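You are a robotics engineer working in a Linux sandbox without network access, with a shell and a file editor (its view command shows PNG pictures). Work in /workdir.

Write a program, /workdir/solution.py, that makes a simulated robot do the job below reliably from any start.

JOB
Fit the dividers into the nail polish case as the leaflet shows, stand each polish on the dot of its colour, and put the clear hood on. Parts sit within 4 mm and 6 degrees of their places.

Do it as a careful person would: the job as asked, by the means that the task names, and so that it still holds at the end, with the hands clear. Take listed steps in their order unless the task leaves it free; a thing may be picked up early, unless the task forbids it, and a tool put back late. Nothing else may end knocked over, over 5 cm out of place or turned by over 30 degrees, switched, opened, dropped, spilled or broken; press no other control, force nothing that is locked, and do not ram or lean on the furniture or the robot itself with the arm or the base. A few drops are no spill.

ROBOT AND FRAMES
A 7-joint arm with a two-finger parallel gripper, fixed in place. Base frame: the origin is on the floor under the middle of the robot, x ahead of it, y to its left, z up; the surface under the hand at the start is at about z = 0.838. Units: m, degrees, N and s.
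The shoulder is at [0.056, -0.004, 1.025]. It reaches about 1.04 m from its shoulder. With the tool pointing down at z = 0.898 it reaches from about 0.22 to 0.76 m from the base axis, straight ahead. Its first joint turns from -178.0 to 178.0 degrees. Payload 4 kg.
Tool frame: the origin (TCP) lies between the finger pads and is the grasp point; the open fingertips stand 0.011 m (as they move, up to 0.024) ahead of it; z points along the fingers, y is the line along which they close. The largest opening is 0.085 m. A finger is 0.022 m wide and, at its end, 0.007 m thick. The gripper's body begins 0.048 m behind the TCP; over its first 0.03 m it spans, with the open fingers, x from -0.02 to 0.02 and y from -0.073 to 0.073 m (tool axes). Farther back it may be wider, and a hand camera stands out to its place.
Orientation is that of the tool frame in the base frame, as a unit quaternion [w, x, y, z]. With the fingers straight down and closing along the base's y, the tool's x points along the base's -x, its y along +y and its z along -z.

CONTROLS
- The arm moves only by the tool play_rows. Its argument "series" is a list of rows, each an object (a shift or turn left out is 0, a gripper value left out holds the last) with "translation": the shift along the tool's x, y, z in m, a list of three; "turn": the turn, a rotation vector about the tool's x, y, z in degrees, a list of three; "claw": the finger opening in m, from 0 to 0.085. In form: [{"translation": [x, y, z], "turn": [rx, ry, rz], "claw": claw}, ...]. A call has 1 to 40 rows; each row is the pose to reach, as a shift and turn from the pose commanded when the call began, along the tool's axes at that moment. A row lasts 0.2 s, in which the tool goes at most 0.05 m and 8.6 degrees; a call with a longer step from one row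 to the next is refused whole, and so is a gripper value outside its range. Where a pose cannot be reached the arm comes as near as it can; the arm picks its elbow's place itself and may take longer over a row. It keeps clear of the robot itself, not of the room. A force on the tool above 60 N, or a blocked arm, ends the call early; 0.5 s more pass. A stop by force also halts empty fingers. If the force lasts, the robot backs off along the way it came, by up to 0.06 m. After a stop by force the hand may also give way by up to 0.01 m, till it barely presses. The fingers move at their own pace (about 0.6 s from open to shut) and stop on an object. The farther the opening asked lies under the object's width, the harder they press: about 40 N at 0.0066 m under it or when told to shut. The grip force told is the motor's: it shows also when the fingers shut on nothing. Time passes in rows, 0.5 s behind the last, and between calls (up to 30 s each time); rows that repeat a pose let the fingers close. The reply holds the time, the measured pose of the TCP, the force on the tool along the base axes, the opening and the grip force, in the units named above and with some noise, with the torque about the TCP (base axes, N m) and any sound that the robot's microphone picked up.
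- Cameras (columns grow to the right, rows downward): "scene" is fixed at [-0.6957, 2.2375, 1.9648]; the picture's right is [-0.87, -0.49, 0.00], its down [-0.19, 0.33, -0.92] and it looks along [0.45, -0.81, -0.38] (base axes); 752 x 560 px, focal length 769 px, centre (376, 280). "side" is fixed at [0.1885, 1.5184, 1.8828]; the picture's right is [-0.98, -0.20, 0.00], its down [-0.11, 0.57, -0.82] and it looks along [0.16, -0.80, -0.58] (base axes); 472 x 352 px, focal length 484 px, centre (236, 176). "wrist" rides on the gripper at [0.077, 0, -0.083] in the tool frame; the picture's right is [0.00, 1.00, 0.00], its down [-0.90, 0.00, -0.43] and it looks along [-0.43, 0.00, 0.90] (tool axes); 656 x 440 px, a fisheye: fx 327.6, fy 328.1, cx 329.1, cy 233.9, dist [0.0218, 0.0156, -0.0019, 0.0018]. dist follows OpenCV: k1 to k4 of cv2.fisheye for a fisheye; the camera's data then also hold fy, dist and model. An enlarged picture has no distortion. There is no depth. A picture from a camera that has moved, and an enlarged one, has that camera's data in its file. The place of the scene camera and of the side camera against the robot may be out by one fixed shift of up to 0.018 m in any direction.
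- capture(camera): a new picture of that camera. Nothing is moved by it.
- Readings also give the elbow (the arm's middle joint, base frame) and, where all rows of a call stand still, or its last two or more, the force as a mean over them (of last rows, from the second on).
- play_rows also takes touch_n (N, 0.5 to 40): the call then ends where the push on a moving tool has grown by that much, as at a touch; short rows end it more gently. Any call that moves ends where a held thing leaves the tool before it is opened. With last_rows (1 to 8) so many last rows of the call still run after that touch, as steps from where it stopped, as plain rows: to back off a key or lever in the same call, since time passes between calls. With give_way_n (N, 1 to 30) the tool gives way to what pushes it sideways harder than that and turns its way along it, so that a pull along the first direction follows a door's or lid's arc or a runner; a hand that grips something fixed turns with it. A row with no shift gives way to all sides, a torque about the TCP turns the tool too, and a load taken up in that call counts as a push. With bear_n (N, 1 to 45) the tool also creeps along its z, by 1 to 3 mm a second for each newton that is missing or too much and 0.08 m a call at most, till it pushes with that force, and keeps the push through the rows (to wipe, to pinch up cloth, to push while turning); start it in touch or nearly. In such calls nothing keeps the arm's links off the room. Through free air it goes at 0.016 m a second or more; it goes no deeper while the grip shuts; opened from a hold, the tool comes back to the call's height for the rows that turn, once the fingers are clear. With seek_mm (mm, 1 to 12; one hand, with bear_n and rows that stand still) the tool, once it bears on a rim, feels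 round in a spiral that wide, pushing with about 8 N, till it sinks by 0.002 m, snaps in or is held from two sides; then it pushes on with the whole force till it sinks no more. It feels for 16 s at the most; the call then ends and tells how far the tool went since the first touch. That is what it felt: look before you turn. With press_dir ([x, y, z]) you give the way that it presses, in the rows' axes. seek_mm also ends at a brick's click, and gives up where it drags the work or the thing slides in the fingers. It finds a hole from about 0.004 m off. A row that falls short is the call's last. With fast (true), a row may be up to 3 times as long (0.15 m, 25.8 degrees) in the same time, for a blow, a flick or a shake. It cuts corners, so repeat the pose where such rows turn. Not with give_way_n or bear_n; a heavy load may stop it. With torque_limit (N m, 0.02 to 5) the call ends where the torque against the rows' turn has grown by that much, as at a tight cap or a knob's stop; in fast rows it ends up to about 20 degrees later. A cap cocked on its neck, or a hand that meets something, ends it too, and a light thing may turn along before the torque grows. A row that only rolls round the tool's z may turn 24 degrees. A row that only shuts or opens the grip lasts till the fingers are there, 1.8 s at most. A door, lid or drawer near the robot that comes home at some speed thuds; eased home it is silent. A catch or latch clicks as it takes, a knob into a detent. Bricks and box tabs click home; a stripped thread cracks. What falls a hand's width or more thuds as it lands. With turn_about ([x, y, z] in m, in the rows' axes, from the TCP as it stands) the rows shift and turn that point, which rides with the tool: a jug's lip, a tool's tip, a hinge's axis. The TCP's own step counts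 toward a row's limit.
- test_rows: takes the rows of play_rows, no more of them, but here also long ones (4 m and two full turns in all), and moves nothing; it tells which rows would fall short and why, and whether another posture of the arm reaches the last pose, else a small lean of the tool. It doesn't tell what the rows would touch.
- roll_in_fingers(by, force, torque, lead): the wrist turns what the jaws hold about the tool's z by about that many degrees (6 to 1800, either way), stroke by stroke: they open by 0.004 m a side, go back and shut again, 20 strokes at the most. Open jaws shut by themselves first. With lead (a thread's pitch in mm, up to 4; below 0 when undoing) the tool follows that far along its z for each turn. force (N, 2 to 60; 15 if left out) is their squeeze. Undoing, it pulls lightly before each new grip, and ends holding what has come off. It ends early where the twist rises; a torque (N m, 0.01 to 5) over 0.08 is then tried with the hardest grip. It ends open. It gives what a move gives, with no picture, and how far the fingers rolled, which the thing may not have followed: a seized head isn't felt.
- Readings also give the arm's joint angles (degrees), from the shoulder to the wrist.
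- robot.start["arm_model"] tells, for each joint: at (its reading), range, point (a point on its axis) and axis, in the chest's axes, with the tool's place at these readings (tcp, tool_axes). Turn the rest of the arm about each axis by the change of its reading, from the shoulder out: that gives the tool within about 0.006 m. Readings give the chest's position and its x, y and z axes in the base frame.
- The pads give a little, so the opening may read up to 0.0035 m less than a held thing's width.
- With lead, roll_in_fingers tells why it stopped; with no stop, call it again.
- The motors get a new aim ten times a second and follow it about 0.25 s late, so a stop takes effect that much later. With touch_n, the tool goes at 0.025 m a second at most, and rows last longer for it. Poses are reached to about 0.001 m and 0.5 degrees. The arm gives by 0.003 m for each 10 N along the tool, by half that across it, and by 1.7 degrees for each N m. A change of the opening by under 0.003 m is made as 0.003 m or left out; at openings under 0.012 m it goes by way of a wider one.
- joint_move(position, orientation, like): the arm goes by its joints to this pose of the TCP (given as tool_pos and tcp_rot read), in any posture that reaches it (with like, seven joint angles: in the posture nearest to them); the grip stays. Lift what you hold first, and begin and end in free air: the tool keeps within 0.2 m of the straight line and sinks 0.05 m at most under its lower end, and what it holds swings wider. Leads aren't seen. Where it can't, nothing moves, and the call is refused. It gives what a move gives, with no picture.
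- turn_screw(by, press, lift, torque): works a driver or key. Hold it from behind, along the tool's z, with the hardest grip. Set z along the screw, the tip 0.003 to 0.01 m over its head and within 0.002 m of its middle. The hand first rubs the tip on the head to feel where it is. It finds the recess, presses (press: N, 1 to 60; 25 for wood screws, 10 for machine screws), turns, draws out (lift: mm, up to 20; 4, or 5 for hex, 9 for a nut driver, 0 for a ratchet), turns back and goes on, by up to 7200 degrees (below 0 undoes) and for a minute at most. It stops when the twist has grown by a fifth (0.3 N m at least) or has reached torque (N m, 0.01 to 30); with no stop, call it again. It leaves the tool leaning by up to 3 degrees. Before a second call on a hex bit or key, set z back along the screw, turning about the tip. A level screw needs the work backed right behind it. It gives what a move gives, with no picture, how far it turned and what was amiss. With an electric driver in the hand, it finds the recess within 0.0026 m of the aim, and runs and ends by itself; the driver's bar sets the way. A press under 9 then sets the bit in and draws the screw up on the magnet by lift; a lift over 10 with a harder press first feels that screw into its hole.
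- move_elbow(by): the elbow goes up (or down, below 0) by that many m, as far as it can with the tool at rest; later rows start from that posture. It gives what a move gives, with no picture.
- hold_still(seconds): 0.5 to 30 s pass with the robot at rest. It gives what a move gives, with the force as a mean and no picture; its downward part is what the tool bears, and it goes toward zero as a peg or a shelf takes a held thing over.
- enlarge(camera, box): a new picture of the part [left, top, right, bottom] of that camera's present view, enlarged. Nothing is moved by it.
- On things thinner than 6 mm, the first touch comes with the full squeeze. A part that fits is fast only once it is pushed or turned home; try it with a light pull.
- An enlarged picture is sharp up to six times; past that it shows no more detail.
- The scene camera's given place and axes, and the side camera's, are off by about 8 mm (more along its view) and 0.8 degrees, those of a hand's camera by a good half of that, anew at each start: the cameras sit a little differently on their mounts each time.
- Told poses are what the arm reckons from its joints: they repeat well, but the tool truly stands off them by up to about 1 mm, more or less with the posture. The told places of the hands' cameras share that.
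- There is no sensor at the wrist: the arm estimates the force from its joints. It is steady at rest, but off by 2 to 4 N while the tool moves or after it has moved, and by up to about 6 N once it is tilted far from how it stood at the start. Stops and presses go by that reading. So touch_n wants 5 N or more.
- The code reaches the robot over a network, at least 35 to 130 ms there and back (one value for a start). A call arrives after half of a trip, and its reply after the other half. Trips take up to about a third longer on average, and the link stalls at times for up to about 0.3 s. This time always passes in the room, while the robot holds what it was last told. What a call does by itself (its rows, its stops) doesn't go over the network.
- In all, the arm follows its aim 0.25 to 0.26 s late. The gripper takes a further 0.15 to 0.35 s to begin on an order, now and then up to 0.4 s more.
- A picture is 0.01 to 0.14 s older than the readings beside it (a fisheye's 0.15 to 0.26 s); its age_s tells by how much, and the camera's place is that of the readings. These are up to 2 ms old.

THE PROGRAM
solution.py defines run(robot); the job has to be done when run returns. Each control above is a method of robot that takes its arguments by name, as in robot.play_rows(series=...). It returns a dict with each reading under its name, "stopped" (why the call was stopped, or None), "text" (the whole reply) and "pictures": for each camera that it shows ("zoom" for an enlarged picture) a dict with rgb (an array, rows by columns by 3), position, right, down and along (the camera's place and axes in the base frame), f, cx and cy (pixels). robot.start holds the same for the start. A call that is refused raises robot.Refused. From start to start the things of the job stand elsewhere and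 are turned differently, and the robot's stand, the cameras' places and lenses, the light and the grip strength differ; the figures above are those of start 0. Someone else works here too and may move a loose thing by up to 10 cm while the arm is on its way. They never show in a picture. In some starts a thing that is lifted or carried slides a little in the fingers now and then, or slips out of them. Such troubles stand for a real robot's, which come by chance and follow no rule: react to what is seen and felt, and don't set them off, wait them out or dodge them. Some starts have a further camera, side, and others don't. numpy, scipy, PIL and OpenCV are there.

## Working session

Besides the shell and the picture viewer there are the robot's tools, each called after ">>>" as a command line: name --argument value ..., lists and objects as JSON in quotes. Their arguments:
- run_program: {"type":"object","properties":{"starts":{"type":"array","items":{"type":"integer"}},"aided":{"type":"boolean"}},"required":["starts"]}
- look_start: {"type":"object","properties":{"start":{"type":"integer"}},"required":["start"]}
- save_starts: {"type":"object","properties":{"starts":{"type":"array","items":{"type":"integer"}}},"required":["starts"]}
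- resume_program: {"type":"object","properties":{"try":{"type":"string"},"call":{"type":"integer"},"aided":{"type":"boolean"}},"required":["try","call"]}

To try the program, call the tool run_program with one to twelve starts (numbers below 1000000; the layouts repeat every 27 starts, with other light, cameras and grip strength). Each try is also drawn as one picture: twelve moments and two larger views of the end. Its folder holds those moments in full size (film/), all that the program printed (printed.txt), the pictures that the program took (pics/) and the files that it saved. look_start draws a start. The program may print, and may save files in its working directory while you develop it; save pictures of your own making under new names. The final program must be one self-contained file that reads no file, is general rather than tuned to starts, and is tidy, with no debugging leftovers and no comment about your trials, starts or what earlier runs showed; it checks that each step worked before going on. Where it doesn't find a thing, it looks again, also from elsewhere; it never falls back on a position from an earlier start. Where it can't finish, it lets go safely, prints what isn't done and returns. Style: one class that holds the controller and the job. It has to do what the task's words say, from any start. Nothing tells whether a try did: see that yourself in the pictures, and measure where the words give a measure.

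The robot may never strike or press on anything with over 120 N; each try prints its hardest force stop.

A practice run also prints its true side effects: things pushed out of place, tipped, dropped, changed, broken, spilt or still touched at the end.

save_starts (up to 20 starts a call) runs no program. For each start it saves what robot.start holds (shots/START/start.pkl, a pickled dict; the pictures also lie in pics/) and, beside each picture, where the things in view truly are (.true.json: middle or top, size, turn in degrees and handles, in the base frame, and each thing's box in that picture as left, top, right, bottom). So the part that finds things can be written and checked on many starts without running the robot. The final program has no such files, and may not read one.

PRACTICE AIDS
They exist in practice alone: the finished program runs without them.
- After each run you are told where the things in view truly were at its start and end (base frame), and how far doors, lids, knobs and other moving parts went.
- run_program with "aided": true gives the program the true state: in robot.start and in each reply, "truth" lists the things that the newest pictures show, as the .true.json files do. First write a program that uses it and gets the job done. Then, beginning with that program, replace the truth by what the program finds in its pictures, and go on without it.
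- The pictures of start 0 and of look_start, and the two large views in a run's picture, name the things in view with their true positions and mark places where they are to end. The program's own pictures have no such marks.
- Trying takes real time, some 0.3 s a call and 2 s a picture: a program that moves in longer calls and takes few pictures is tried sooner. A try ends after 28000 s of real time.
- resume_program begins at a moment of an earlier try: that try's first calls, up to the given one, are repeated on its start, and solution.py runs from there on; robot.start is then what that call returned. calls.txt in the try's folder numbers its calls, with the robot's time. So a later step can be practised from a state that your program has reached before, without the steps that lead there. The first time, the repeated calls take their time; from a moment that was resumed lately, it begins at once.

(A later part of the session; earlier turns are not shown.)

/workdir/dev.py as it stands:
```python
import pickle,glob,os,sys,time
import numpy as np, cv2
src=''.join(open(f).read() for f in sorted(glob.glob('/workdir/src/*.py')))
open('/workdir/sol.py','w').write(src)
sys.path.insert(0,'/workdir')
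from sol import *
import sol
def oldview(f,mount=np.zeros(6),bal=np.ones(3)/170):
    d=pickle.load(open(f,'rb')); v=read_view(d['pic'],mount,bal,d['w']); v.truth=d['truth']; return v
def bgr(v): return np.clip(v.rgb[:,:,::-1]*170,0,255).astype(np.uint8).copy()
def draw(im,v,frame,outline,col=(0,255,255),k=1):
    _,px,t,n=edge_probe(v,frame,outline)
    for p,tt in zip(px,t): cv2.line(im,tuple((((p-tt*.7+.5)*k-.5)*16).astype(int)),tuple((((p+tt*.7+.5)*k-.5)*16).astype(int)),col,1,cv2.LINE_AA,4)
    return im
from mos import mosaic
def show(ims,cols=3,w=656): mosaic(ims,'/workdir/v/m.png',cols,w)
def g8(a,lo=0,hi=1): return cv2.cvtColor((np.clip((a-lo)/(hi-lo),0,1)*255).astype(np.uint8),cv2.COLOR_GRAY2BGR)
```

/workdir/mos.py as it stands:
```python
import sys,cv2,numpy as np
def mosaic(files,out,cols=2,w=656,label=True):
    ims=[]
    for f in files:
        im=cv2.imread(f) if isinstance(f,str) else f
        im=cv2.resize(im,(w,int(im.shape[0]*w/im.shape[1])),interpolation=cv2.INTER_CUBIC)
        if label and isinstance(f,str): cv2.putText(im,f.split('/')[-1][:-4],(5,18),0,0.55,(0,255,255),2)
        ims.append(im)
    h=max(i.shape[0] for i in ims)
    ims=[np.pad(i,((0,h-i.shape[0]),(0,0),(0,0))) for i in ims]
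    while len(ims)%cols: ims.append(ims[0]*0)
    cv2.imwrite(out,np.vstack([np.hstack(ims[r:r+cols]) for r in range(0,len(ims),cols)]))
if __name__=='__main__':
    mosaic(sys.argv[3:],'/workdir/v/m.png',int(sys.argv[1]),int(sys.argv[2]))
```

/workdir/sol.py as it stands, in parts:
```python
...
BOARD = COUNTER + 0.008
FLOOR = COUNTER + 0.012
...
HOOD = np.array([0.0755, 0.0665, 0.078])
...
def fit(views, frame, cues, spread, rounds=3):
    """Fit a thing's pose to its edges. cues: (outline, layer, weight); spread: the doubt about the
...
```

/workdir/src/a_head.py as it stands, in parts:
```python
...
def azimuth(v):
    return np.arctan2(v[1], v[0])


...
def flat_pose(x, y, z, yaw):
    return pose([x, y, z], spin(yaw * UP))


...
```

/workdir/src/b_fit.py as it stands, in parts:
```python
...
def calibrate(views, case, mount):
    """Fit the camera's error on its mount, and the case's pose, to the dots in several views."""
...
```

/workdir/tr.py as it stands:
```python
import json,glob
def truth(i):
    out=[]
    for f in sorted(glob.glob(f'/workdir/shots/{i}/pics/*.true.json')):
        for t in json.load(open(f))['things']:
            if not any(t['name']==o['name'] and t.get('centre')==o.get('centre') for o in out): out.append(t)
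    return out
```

View /workdir/v/m.png

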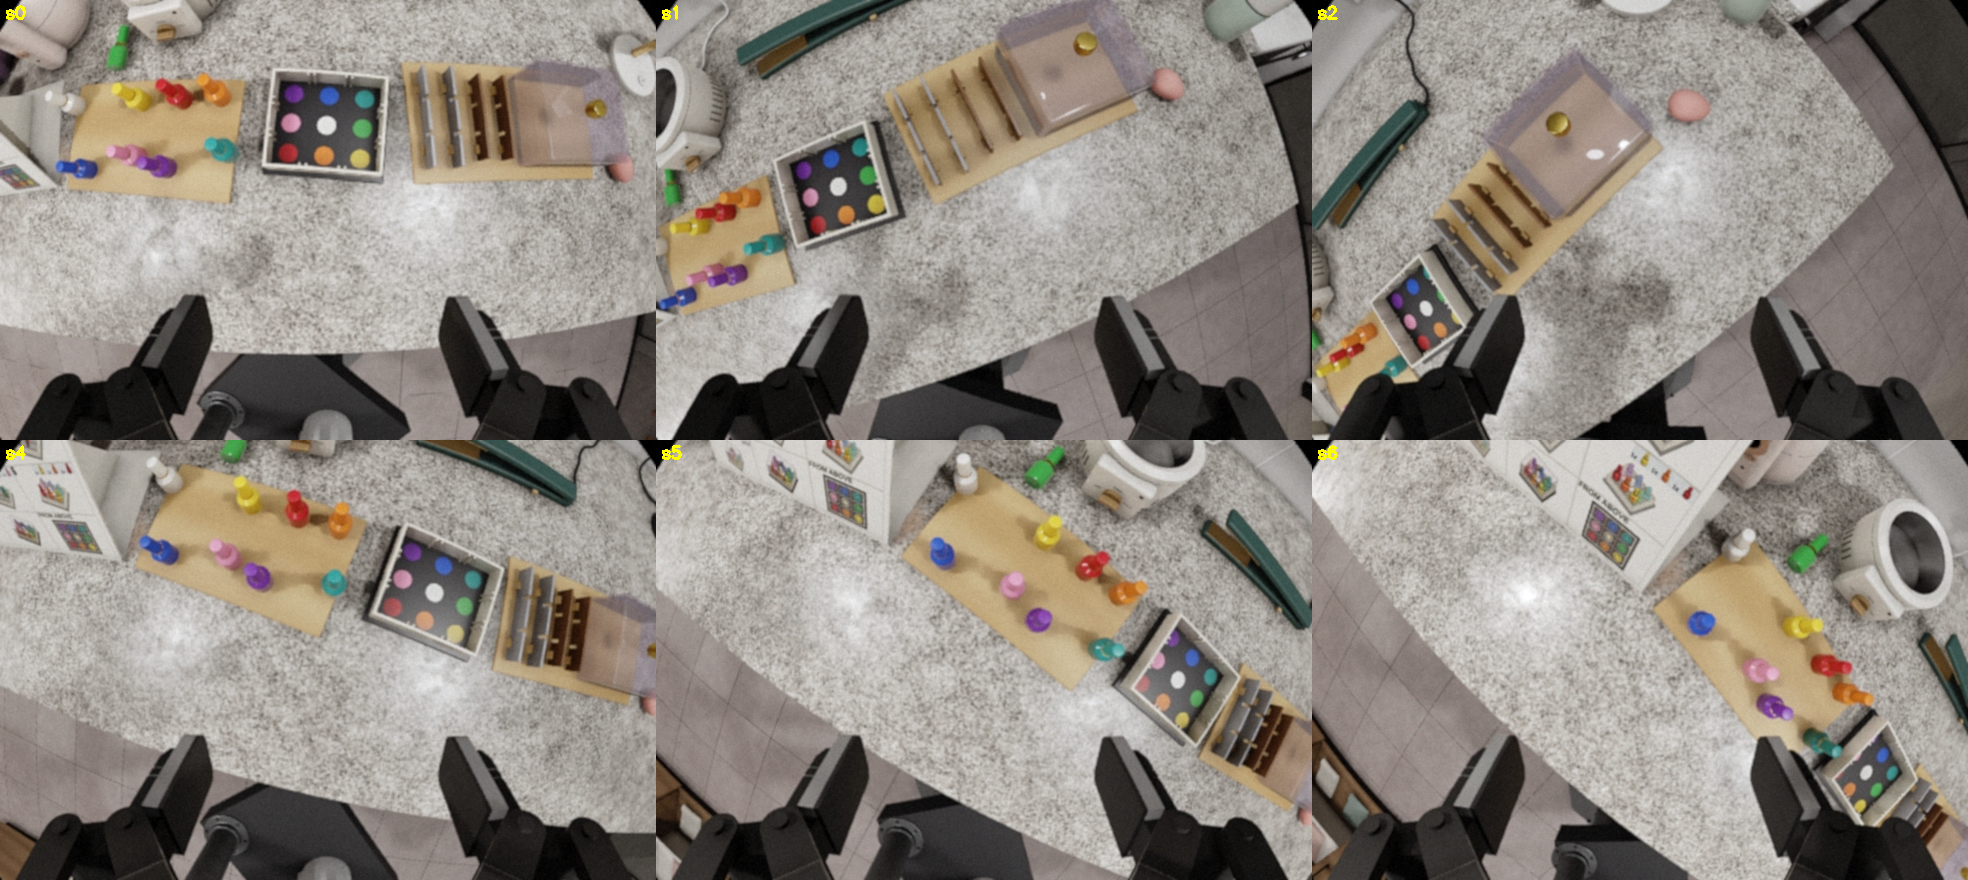

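View /workdir/start0/pics/000_side.png

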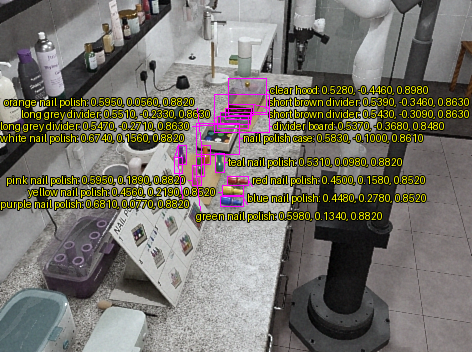

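```bash
cd /workdir && python3 -c "
from tr import *
import numpy as np
for i in range(27):
    T=truth(i); H=[t for t in T if t['name']=='clear hood']; D=[t for t in T if 'divider' in t['name'] and 'board' not in t['name']]; C=[t for t in T if 'case' in t['name']]
    if not H or not D: print(i,'none'); continue
    h=H[0]; a=np.radians(h['yaw']); X=np.array([np.cos(a),np.sin(a)]); Y=np.array([-X[1],X[0]])
    s=''
    for d in sorted(D,key=lambda d:np.linalg.norm(np.array(d['centre'][:2])-h['centre'][:2])):
        r=np.array(d['centre'][:2])-h['centre'][:2]; s+=' %s(%.0f,%.0f,%.0f)'%(d['name'][:1],r@X*1e3,r@Y*1e3,(d['yaw']-h['yaw']+90)%180-90)
    print(i,h['centre'],h['yaw'],h['tilt'],s)
"; python3 mos.py 4 490 runs/005_start8/h{0,1,2,3}.png runs/005_start8/h{0,1,2,3}z.png
```

```text
0 [0.528, -0.446, 0.898] -96.0 0  s(-101,0,-90) s(-138,1,-90) l(-176,1,-90) l(-214,1,-90)
1 [0.669, 0.148, 0.898] -45.0 0  s(-100,-0,-90) s(-139,-0,-90) l(-176,1,-90) l(-214,1,-90)
2 [0.732, 0.168, 0.898] -50.0 0  s(-100,0,-90) s(-138,-0,-90) l(-177,-1,-90) l(-214,-0,-90)
3 [0.602, 0.173, 0.898] -40.0 0  s(-100,-0,-90) s(-138,-1,-90) l(-176,-2,-90) l(-214,-2,-90)
4 [0.761, 0.142, 0.898] -44.0 0  s(-100,0,-90) s(-138,0,-90) l(-176,1,-90) l(-214,0,-90)
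5 [0.544, -0.306, 0.898] -79.0 0  s(-100,1,-90) s(-138,1,-90) l(-176,2,-90) l(-214,2,-90)
6 [0.706, 0.135, 0.898] -42.0 0  s(-100,0,-90) s(-138,1,-90) l(-176,1,-90) l(-214,1,-90)
7 [0.615, -0.345, 0.898] -87.0 0  s(-100,0,-90) s(-137,0,-90) l(-175,0,-90) l(-213,0,-90)
8 [0.542, -0.441, 0.898] -86.0 0  s(-100,1,-90) s(-138,1,-90) l(-176,1,-90) l(-214,1,-90)
9 [0.476, -0.335, 0.898] -91.0 0  s(-100,0,-90) s(-138,1,-90) l(-176,1,-90) l(-214,1,-90)
10 [0.677, 0.094, 0.898] -58.0 0  s(-100,0,-90) s(-138,0,-90) l(-176,1,-90) l(-214,1,-90)
11 [0.643, 0.193, 0.898] -39.0 0  s(-100,1,-90) s(-138,2,-90) l(-176,1,-90) l(-214,2,-90)
12 [0.626, -0.395, 0.898] -86.0 0  s(-100,-0,-90) s(-137,-0,-90) l(-175,-1,-90) l(-214,-1,-90)
13 [0.53, -0.352, 0.898] -95.0 0  s(-100,0,-90) s(-139,-0,-90) l(-176,-0,-90) l(-214,0,-90)
14 [0.702, 0.109, 0.898] -46.0 0  s(-100,-0,-90) s(-138,-0,-90) l(-177,-0,-90) l(-214,-0,-90)
15 [0.536, -0.364, 0.898] -89.0 0  s(-100,-0,-90) s(-138,-1,-90) l(-176,0,-90) l(-214,-0,-90)
16 [0.693, 0.21, 0.898] -48.0 0  s(-100,-0,-90) s(-138,-1,-90) l(-176,-1,-90) l(-214,-1,-90)
17 [0.695, 0.132, 0.898] -42.0 0  s(-100,0,-90) s(-137,0,-90) l(-176,1,-90) l(-213,1,-90)
18 [0.643, -0.551, 0.898] -92.0 0  s(-100,-0,-90) s(-138,0,-90) l(-176,-0,-90) l(-214,1,-90)
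19 [0.694, 0.136, 0.898] -47.0 0  s(-100,-1,-90) s(-139,-1,-90) l(-176,-1,-90) l(-214,-1,-90)
20 [0.718, 0.129, 0.898] -41.0 0  s(-99,-0,-90) s(-138,-0,-90) l(-176,-0,-90) l(-214,-1,-90)
21 [0.677, 0.156, 0.898] -42.0 0  s(-100,0,-90) s(-137,0,-90) l(-176,1,-90) l(-214,-0,-90)
22 [0.545, -0.499, 0.898] -87.0 0  s(-100,0,-90) s(-138,-1,-90) l(-176,-1,-90) l(-214,-1,-90)
23 [0.774, 0.098, 0.898] -46.0 0  s(-100,1,-90) s(-138,1,-90) l(-176,2,-90) l(-214,2,-90)
24 [0.655, 0.147, 0.898] -48.0 0  s(-100,-0,-90) s(-138,1,-90) l(-176,1,-90) l(-214,2,-90)
25 [0.503, -0.403, 0.898] -85.0 0  s(-100,-0,-90) s(-138,-0,-90) l(-176,-1,-90) l(-214,-0,-90)
26 [0.572, -0.499, 0.898] -95.0 0  s(-100,-1,-90) s(-138,-1,-90) l(-177,-1,-90) l(-214,-2,-90)
```

View /workdir/v/m.png

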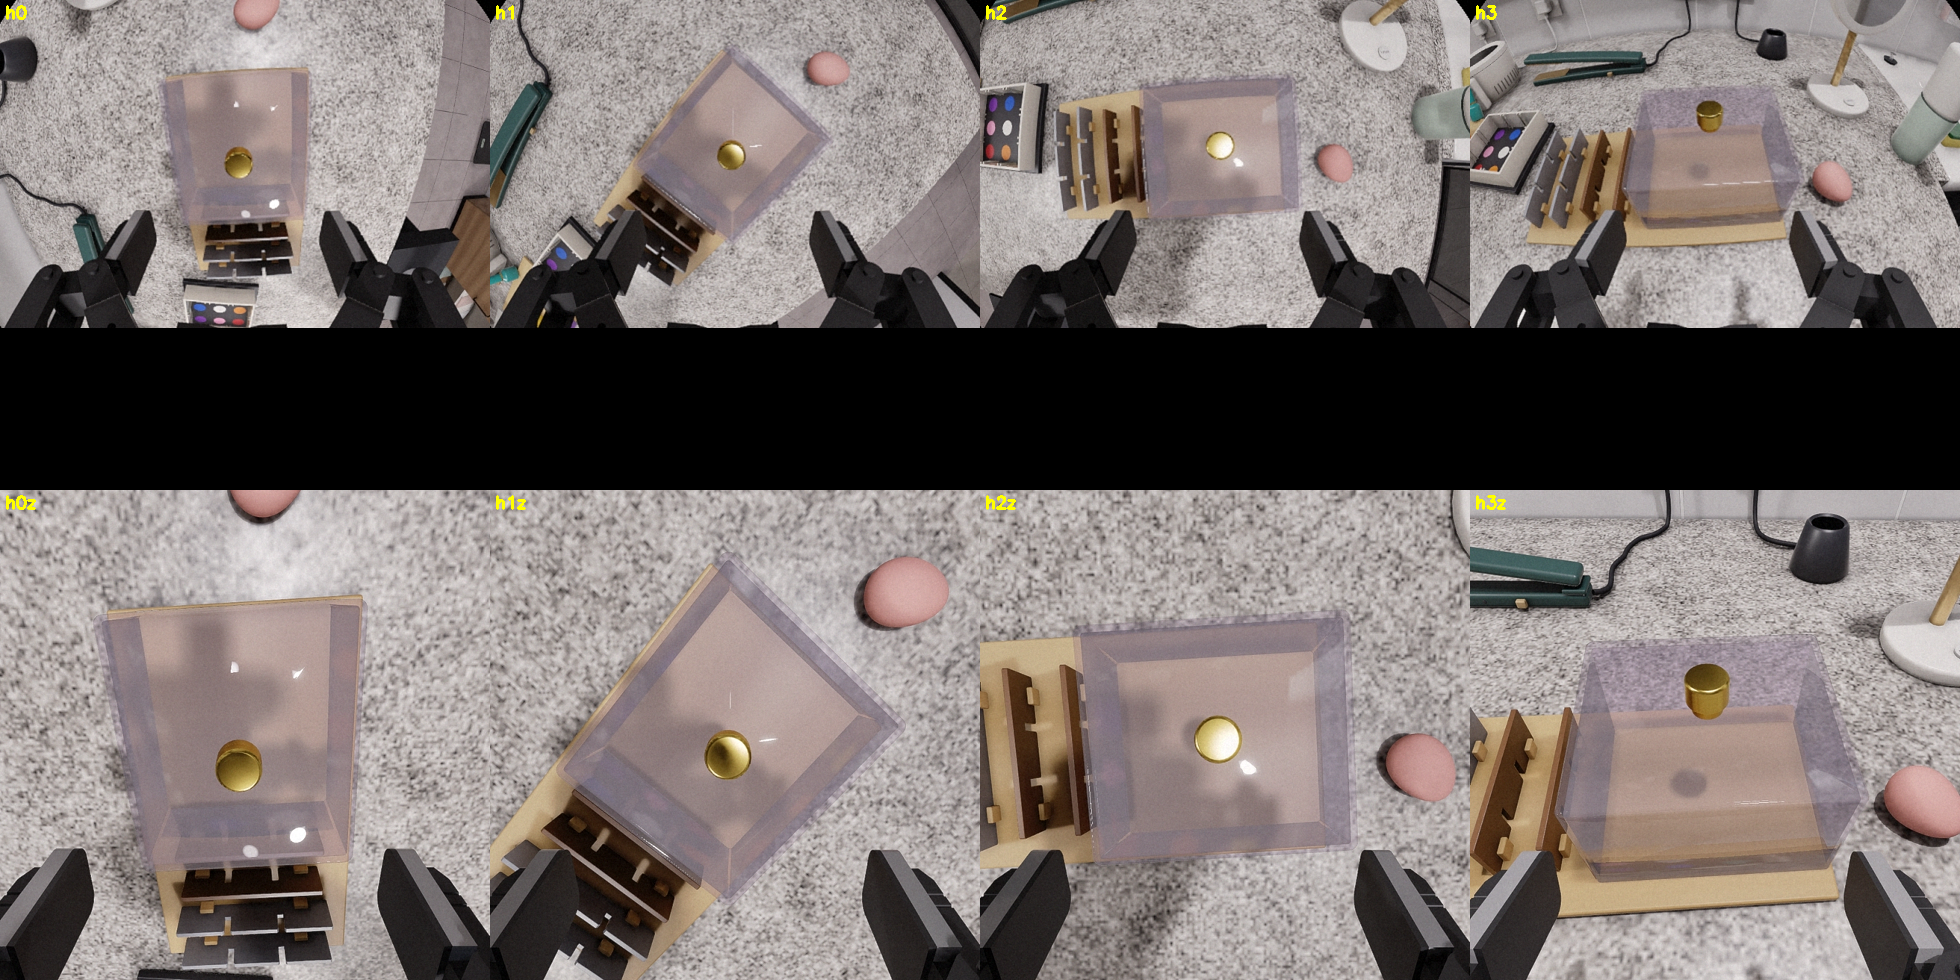

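```bash
cd /workdir && cat > t2.py <<'E'
from dev import *
D='runs/005_start8/'
raw=pickle.load(open(D+'h0.pkl','rb'))['pic']['rgb'].reshape(-1,3); bal=1/np.median(raw[raw.min(1)>90],0)
vs=[oldview(f,bal=bal) for f in sorted(glob.glob(D+'c??z.pkl'))]
c=[t for t in vs[0].truth if t['name']=='nail polish case'][0]
m,case=calibrate(vs,flat_pose(c['centre'][0],c['centre'][1],FLOOR,np.radians(c['yaw'])),np.zeros(6))
print((m[:3]*1e3).round(2),np.degrees(m[3:]).round(2),(case[:3,3]*1e3).round(1),np.degrees(azimuth(case[:3,0])).round(2),c['centre'],c['yaw'])
pickle.dump((m,bal,case),open(D+'cal.pk','wb'))
H=[oldview(D+f'h{i}z.pkl',m,bal) for i in range(4)]
f0=flat_pose(.542,-.441,BOARD,np.radians(-86))
for h in (0.076,0.078,0.080,0.082,0.084):
    sol.HOOD[2]=h
    f,s=fit(H,f0,[(hood_outline,'tint',1.0),(hood_outline,'edges',.5)],[2,2,.01,.01,.01,1])
    print(h,(f[:3,3]*1e3).round(1),np.degrees(azimuth(f[:3,0])).round(2),s)
sol.HOOD[2]=.080
f,s=fit(H,f0,[(hood_outline,'tint',1.0),(hood_outline,'edges',.5)],[2,2,.01,.01,.01,1])
ims=[]
for v in H:
    im=cv2.resize(bgr(v),None,fx=1.5,fy=1.5,interpolation=cv2.INTER_CUBIC); draw(im,v,f,hood_outline,k=1.5); draw(im,v,f,knob_outline,(0,0,255),k=1.5); ims.append(im)
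show(ims,2,984)
E
python3 t2.py
```

```text
[ 3.86  4.2  -0.68] [ 0.2   0.33 -0.53] [584.4 -93.4 850.2] -94.12 [0.584, -0.093, 0.861] -95.0
0.076 [ 540.9 -440.7  846. ] -85.88 0.3898280680333342
0.078 [ 541.2 -440.9  846. ] -86.03 0.7396924460291218
0.08 [ 540.9 -441.   846. ] -86.0 0.6645761969132861
0.082 [ 542.4 -442.4  846. ] -86.04 0.4379903865275515
0.084 [ 542.9 -442.8  846. ] -86.0 0.36803730832190845
```

View /workdir/v/m.png

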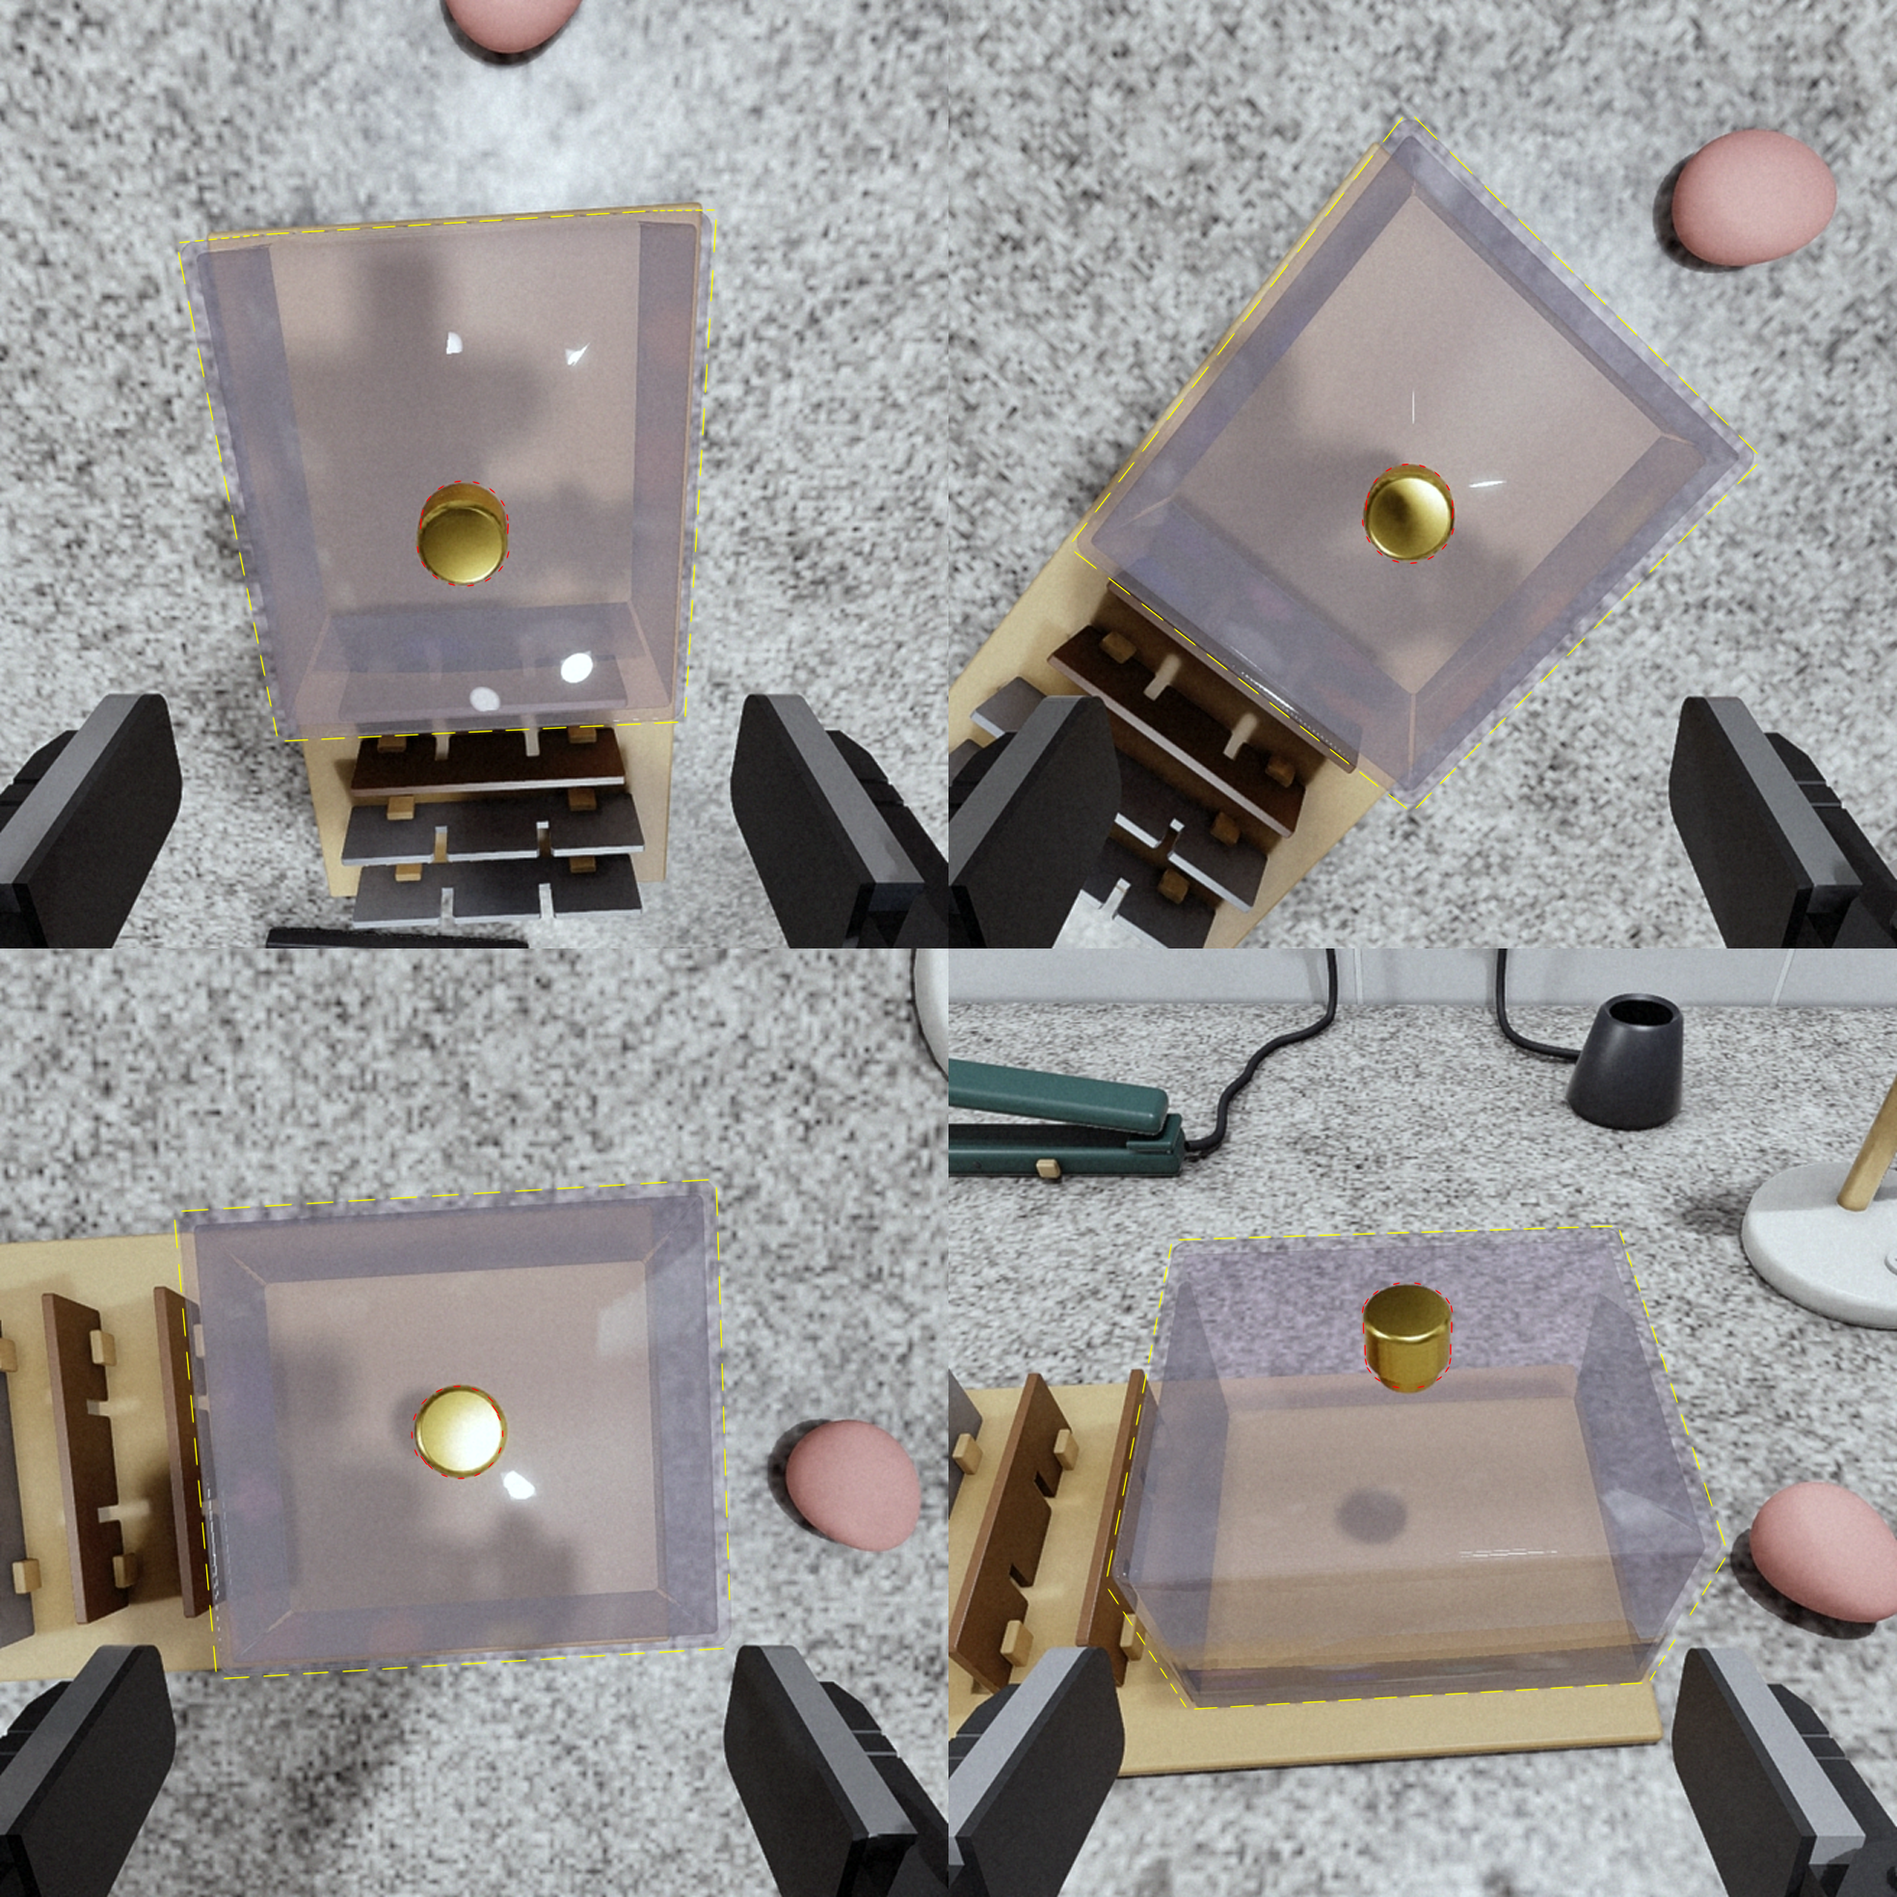

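```bash
cd /workdir
python3 -c "
import pickle,numpy as np
for i in range(0,27,2):
    s=pickle.load(open(f'shots/{i}/start.pkl','rb'))
    print(i,s['chest position'],s['tool_pos'],s['tcp_rot'],s['joint angles'],s['arm_model']['joints'][1]['point'] if 'joints' in s['arm_model'] else list(s['arm_model'])[:5])
print(s.keys())
"; cat body.py | head -40
```

```text
0 [0.0001, 0.0, 1.0248] [0.2875, -0.2427, 1.1414] [0.0, 0.0, 1.0, 0.0] [-45.9, 2.5, 1.3, 86.5, -0.1, 91.1, -132.8] ['at', 'range', 'point', 'axis', 'slides']
2 [0.0001, -0.0002, 1.0246] [0.3346, 0.3153, 1.1003] [0.0, 0.0, 1.0, 0.0] [50.6, 14.3, 2.5, 79.7, -0.6, 85.9, 131.9] ['at', 'range', 'point', 'axis', 'slides']
4 [0.0001, -0.0, 1.0249] [0.2114, 0.3112, 1.186] [0.0, 0.0, 1.0, 0.0] [65.9, 4.8, 2.3, 75.7, -0.2, 99.4, 116.4] ['at', 'range', 'point', 'axis', 'slides']
6 [-0.0, -0.0, 1.0247] [0.0181, 0.3762, 1.103] [0.0, 0.0, 1.0, 0.0] [94.9, 9.0, -1.5, 86.2, 0.2, 84.9, 83.6] ['at', 'range', 'point', 'axis', 'slides']
8 [-0.0001, -0.0001, 1.0248] [0.3278, -0.1852, 1.187] [-0.001, -0.001, 1.0, 0.0] [-3.1, 1.5, 33.3, 79.3, -0.7, 99.5, -143.6] ['at', 'range', 'point', 'axis', 'slides']
10 [-0.0, -0.0001, 1.0248] [0.3742, 0.0411, 1.1495] [0.0, -0.001, 1.0, 0.0] [113.8, -26.8, 70.6, 88.7, 25.6, 99.8, 139.5] ['at', 'range', 'point', 'axis', 'slides']
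12 [0.0001, -0.0001, 1.0248] [0.4543, -0.0715, 1.1237] [0.0, 0.0, 1.0, 0.0] [43.2, 31.2, 93.8, 80.5, -31.7, 100.1, -134.9] ['at', 'range', 'point', 'axis', 'slides']
14 [0.0, 0.0001, 1.0248] [0.365, 0.0903, 1.1502] [0.0, 0.0, 1.0, 0.0] [117.3, -19.9, 75.4, 88.4, 19.3, 96.4, 139.5] ['at', 'range', 'point', 'axis', 'slides']
16 [-0.0001, -0.0001, 1.0249] [0.4319, 0.2045, 1.0967] [-0.001, 0.001, 1.0, -0.001] [8.8, 17.6, -28.3, 78.3, 8.3, 86.2, 143.4] ['at', 'range', 'point', 'axis', 'slides']
18 [-0.0001, 0.0002, 1.0248] [0.361, 0.1062, 1.1449] [0.001, 0.0, 1.0, 0.0] [119.0, -18.4, 76.6, 89.3, 18.0, 94.8, 138.5] ['at', 'range', 'point', 'axis', 'slides']
20 [-0.0001, 0.0001, 1.0248] [0.1919, 0.3225, 1.1294] [0.002, -0.001, 1.0, -0.003] [67.2, 4.8, -0.6, 86.2, 0.4, 89.2, 112.2] ['at', 'range', 'point', 'axis', 'slides']
22 [0.0001, 0.0, 1.0247] [0.282, -0.3513, 1.1173] [0.0, 0.0, 1.0, 0.0] [-40.6, 14.1, 23.5, 77.9, -5.6, 89.1, -116.4] ['at', 'range', 'point', 'axis', 'slides']
24 [-0.0001, 0.0, 1.0249] [0.3695, 0.0719, 1.1877] [0.0, 0.0, 1.0, 0.0] [119.3, -23.1, 73.0, 81.1, 22.8, 104.8, 138.4] ['at', 'range', 'point', 'axis', 'slides']
26 [-0.0, -0.0, 1.0248] [0.4363, 0.0006, 1.1548] [0.001, 0.001, 1.0, 0.0] [122.6, -30.5, 83.3, 78.9, 31.2, 102.9, 147.2] ['at', 'range', 'point', 'axis', 'slides']
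dict_keys(['stopped', 'text', 't', 'tool_pos', 'tcp_rot', 'contact_force', 'torque', 'grip_width', 'grip_force', 'joint angles', 'elbow', 'chest position', 'chest axes', 'pictures', 'arm_model'])
def run(robot):
    b=B(robot)
    T={}
    for t in robot.start['truth']: T.setdefault(t['name'],[]).append(t)
    c=np.array(T['nail polish case'][0]['centre']); c[2]=0.85
    A=0 if c[1]<0.2 else 45
    u=np.array([np.cos(np.radians(A)),np.sin(np.radians(A)),0]); v=np.array([-u[1],u[0],0])
    az=lambda P:np.degrees(np.arctan2(P[1],P[0]-.06))
    def jm(p,R):
        q=Rot.from_matrix(R).as_quat(); like=joints(p,R)
        b.take(robot.joint_move(position=list(p),orientation=[q[3],q[0],q[1],q[2]],like=list(like))); print('jm',like.round(),b.last['joint angles'])
    def view(name,C):
        for tilt in (20,25,30,35,40,45,50,55,60):
            p,R=campose(C,az(C),tilt); q=joints(p,R)
            if q[3]>25 and q[5]<105: break
        print(name,tilt,q.round()); b.go(p,R,hold=1); b.snap(name)
    C=c-0.1*u; C[2]=1.27
    jm(*campose(C,az(C),20))
    def pose(P,yaw,tilt,d,up=6,side=0):
        R=down(yaw,tilt)
        a=R@Rot.from_euler('yx',[up,side],degrees=True).apply(AX)
        return np.array(P)-a*d-R@CAM,R
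    for i,(yaw,tilt,d,up,side) in enumerate([(-90,0,.25,12,18),(-90,10,.28,18,-18),(0,15,.28,18,-22),(0,15,.26,14,22),(90,10,.28,18,18),(90,0,.25,12,-18)]):
        b.go(*pose(c,yaw+az(c),tilt,d,up,side),hold=2)
        w=project(b.snap('cw%d'%i)['pictures']['wrist'],c)[0] if i==0 else project(dict(position=b.p+b.R@CAM,right=b.R[:,1],down=b.R@[-.903,0,-.43],along=b.R@AX,f=327.6,fy=328.1,cx=329.1,cy=233.9,model='fisheye',dist=[0.0218, 0.0156, -0.0019, 0.0018]),c)[0]
        b.snap('c%d'%i,'wrist',[int(max(0,w[0]-110)),int(max(0,w[1]-110)),int(min(656,w[0]+110)),int(min(440,w[1]+110))])
    b.go(b.p+[0,0,.1])
    for i,(du,dv) in enumerate([(-.1,0),(-.1,-.17),(-.1,-.35),(.03,-.3),(-.1,.12),(-.1,.26),(-.1,.40),(.08,.42),(.08,.28),(.08,.14)]):
        C=c+du*u+dv*v; C[2]=1.27
        view('s%d'%i,C)
```

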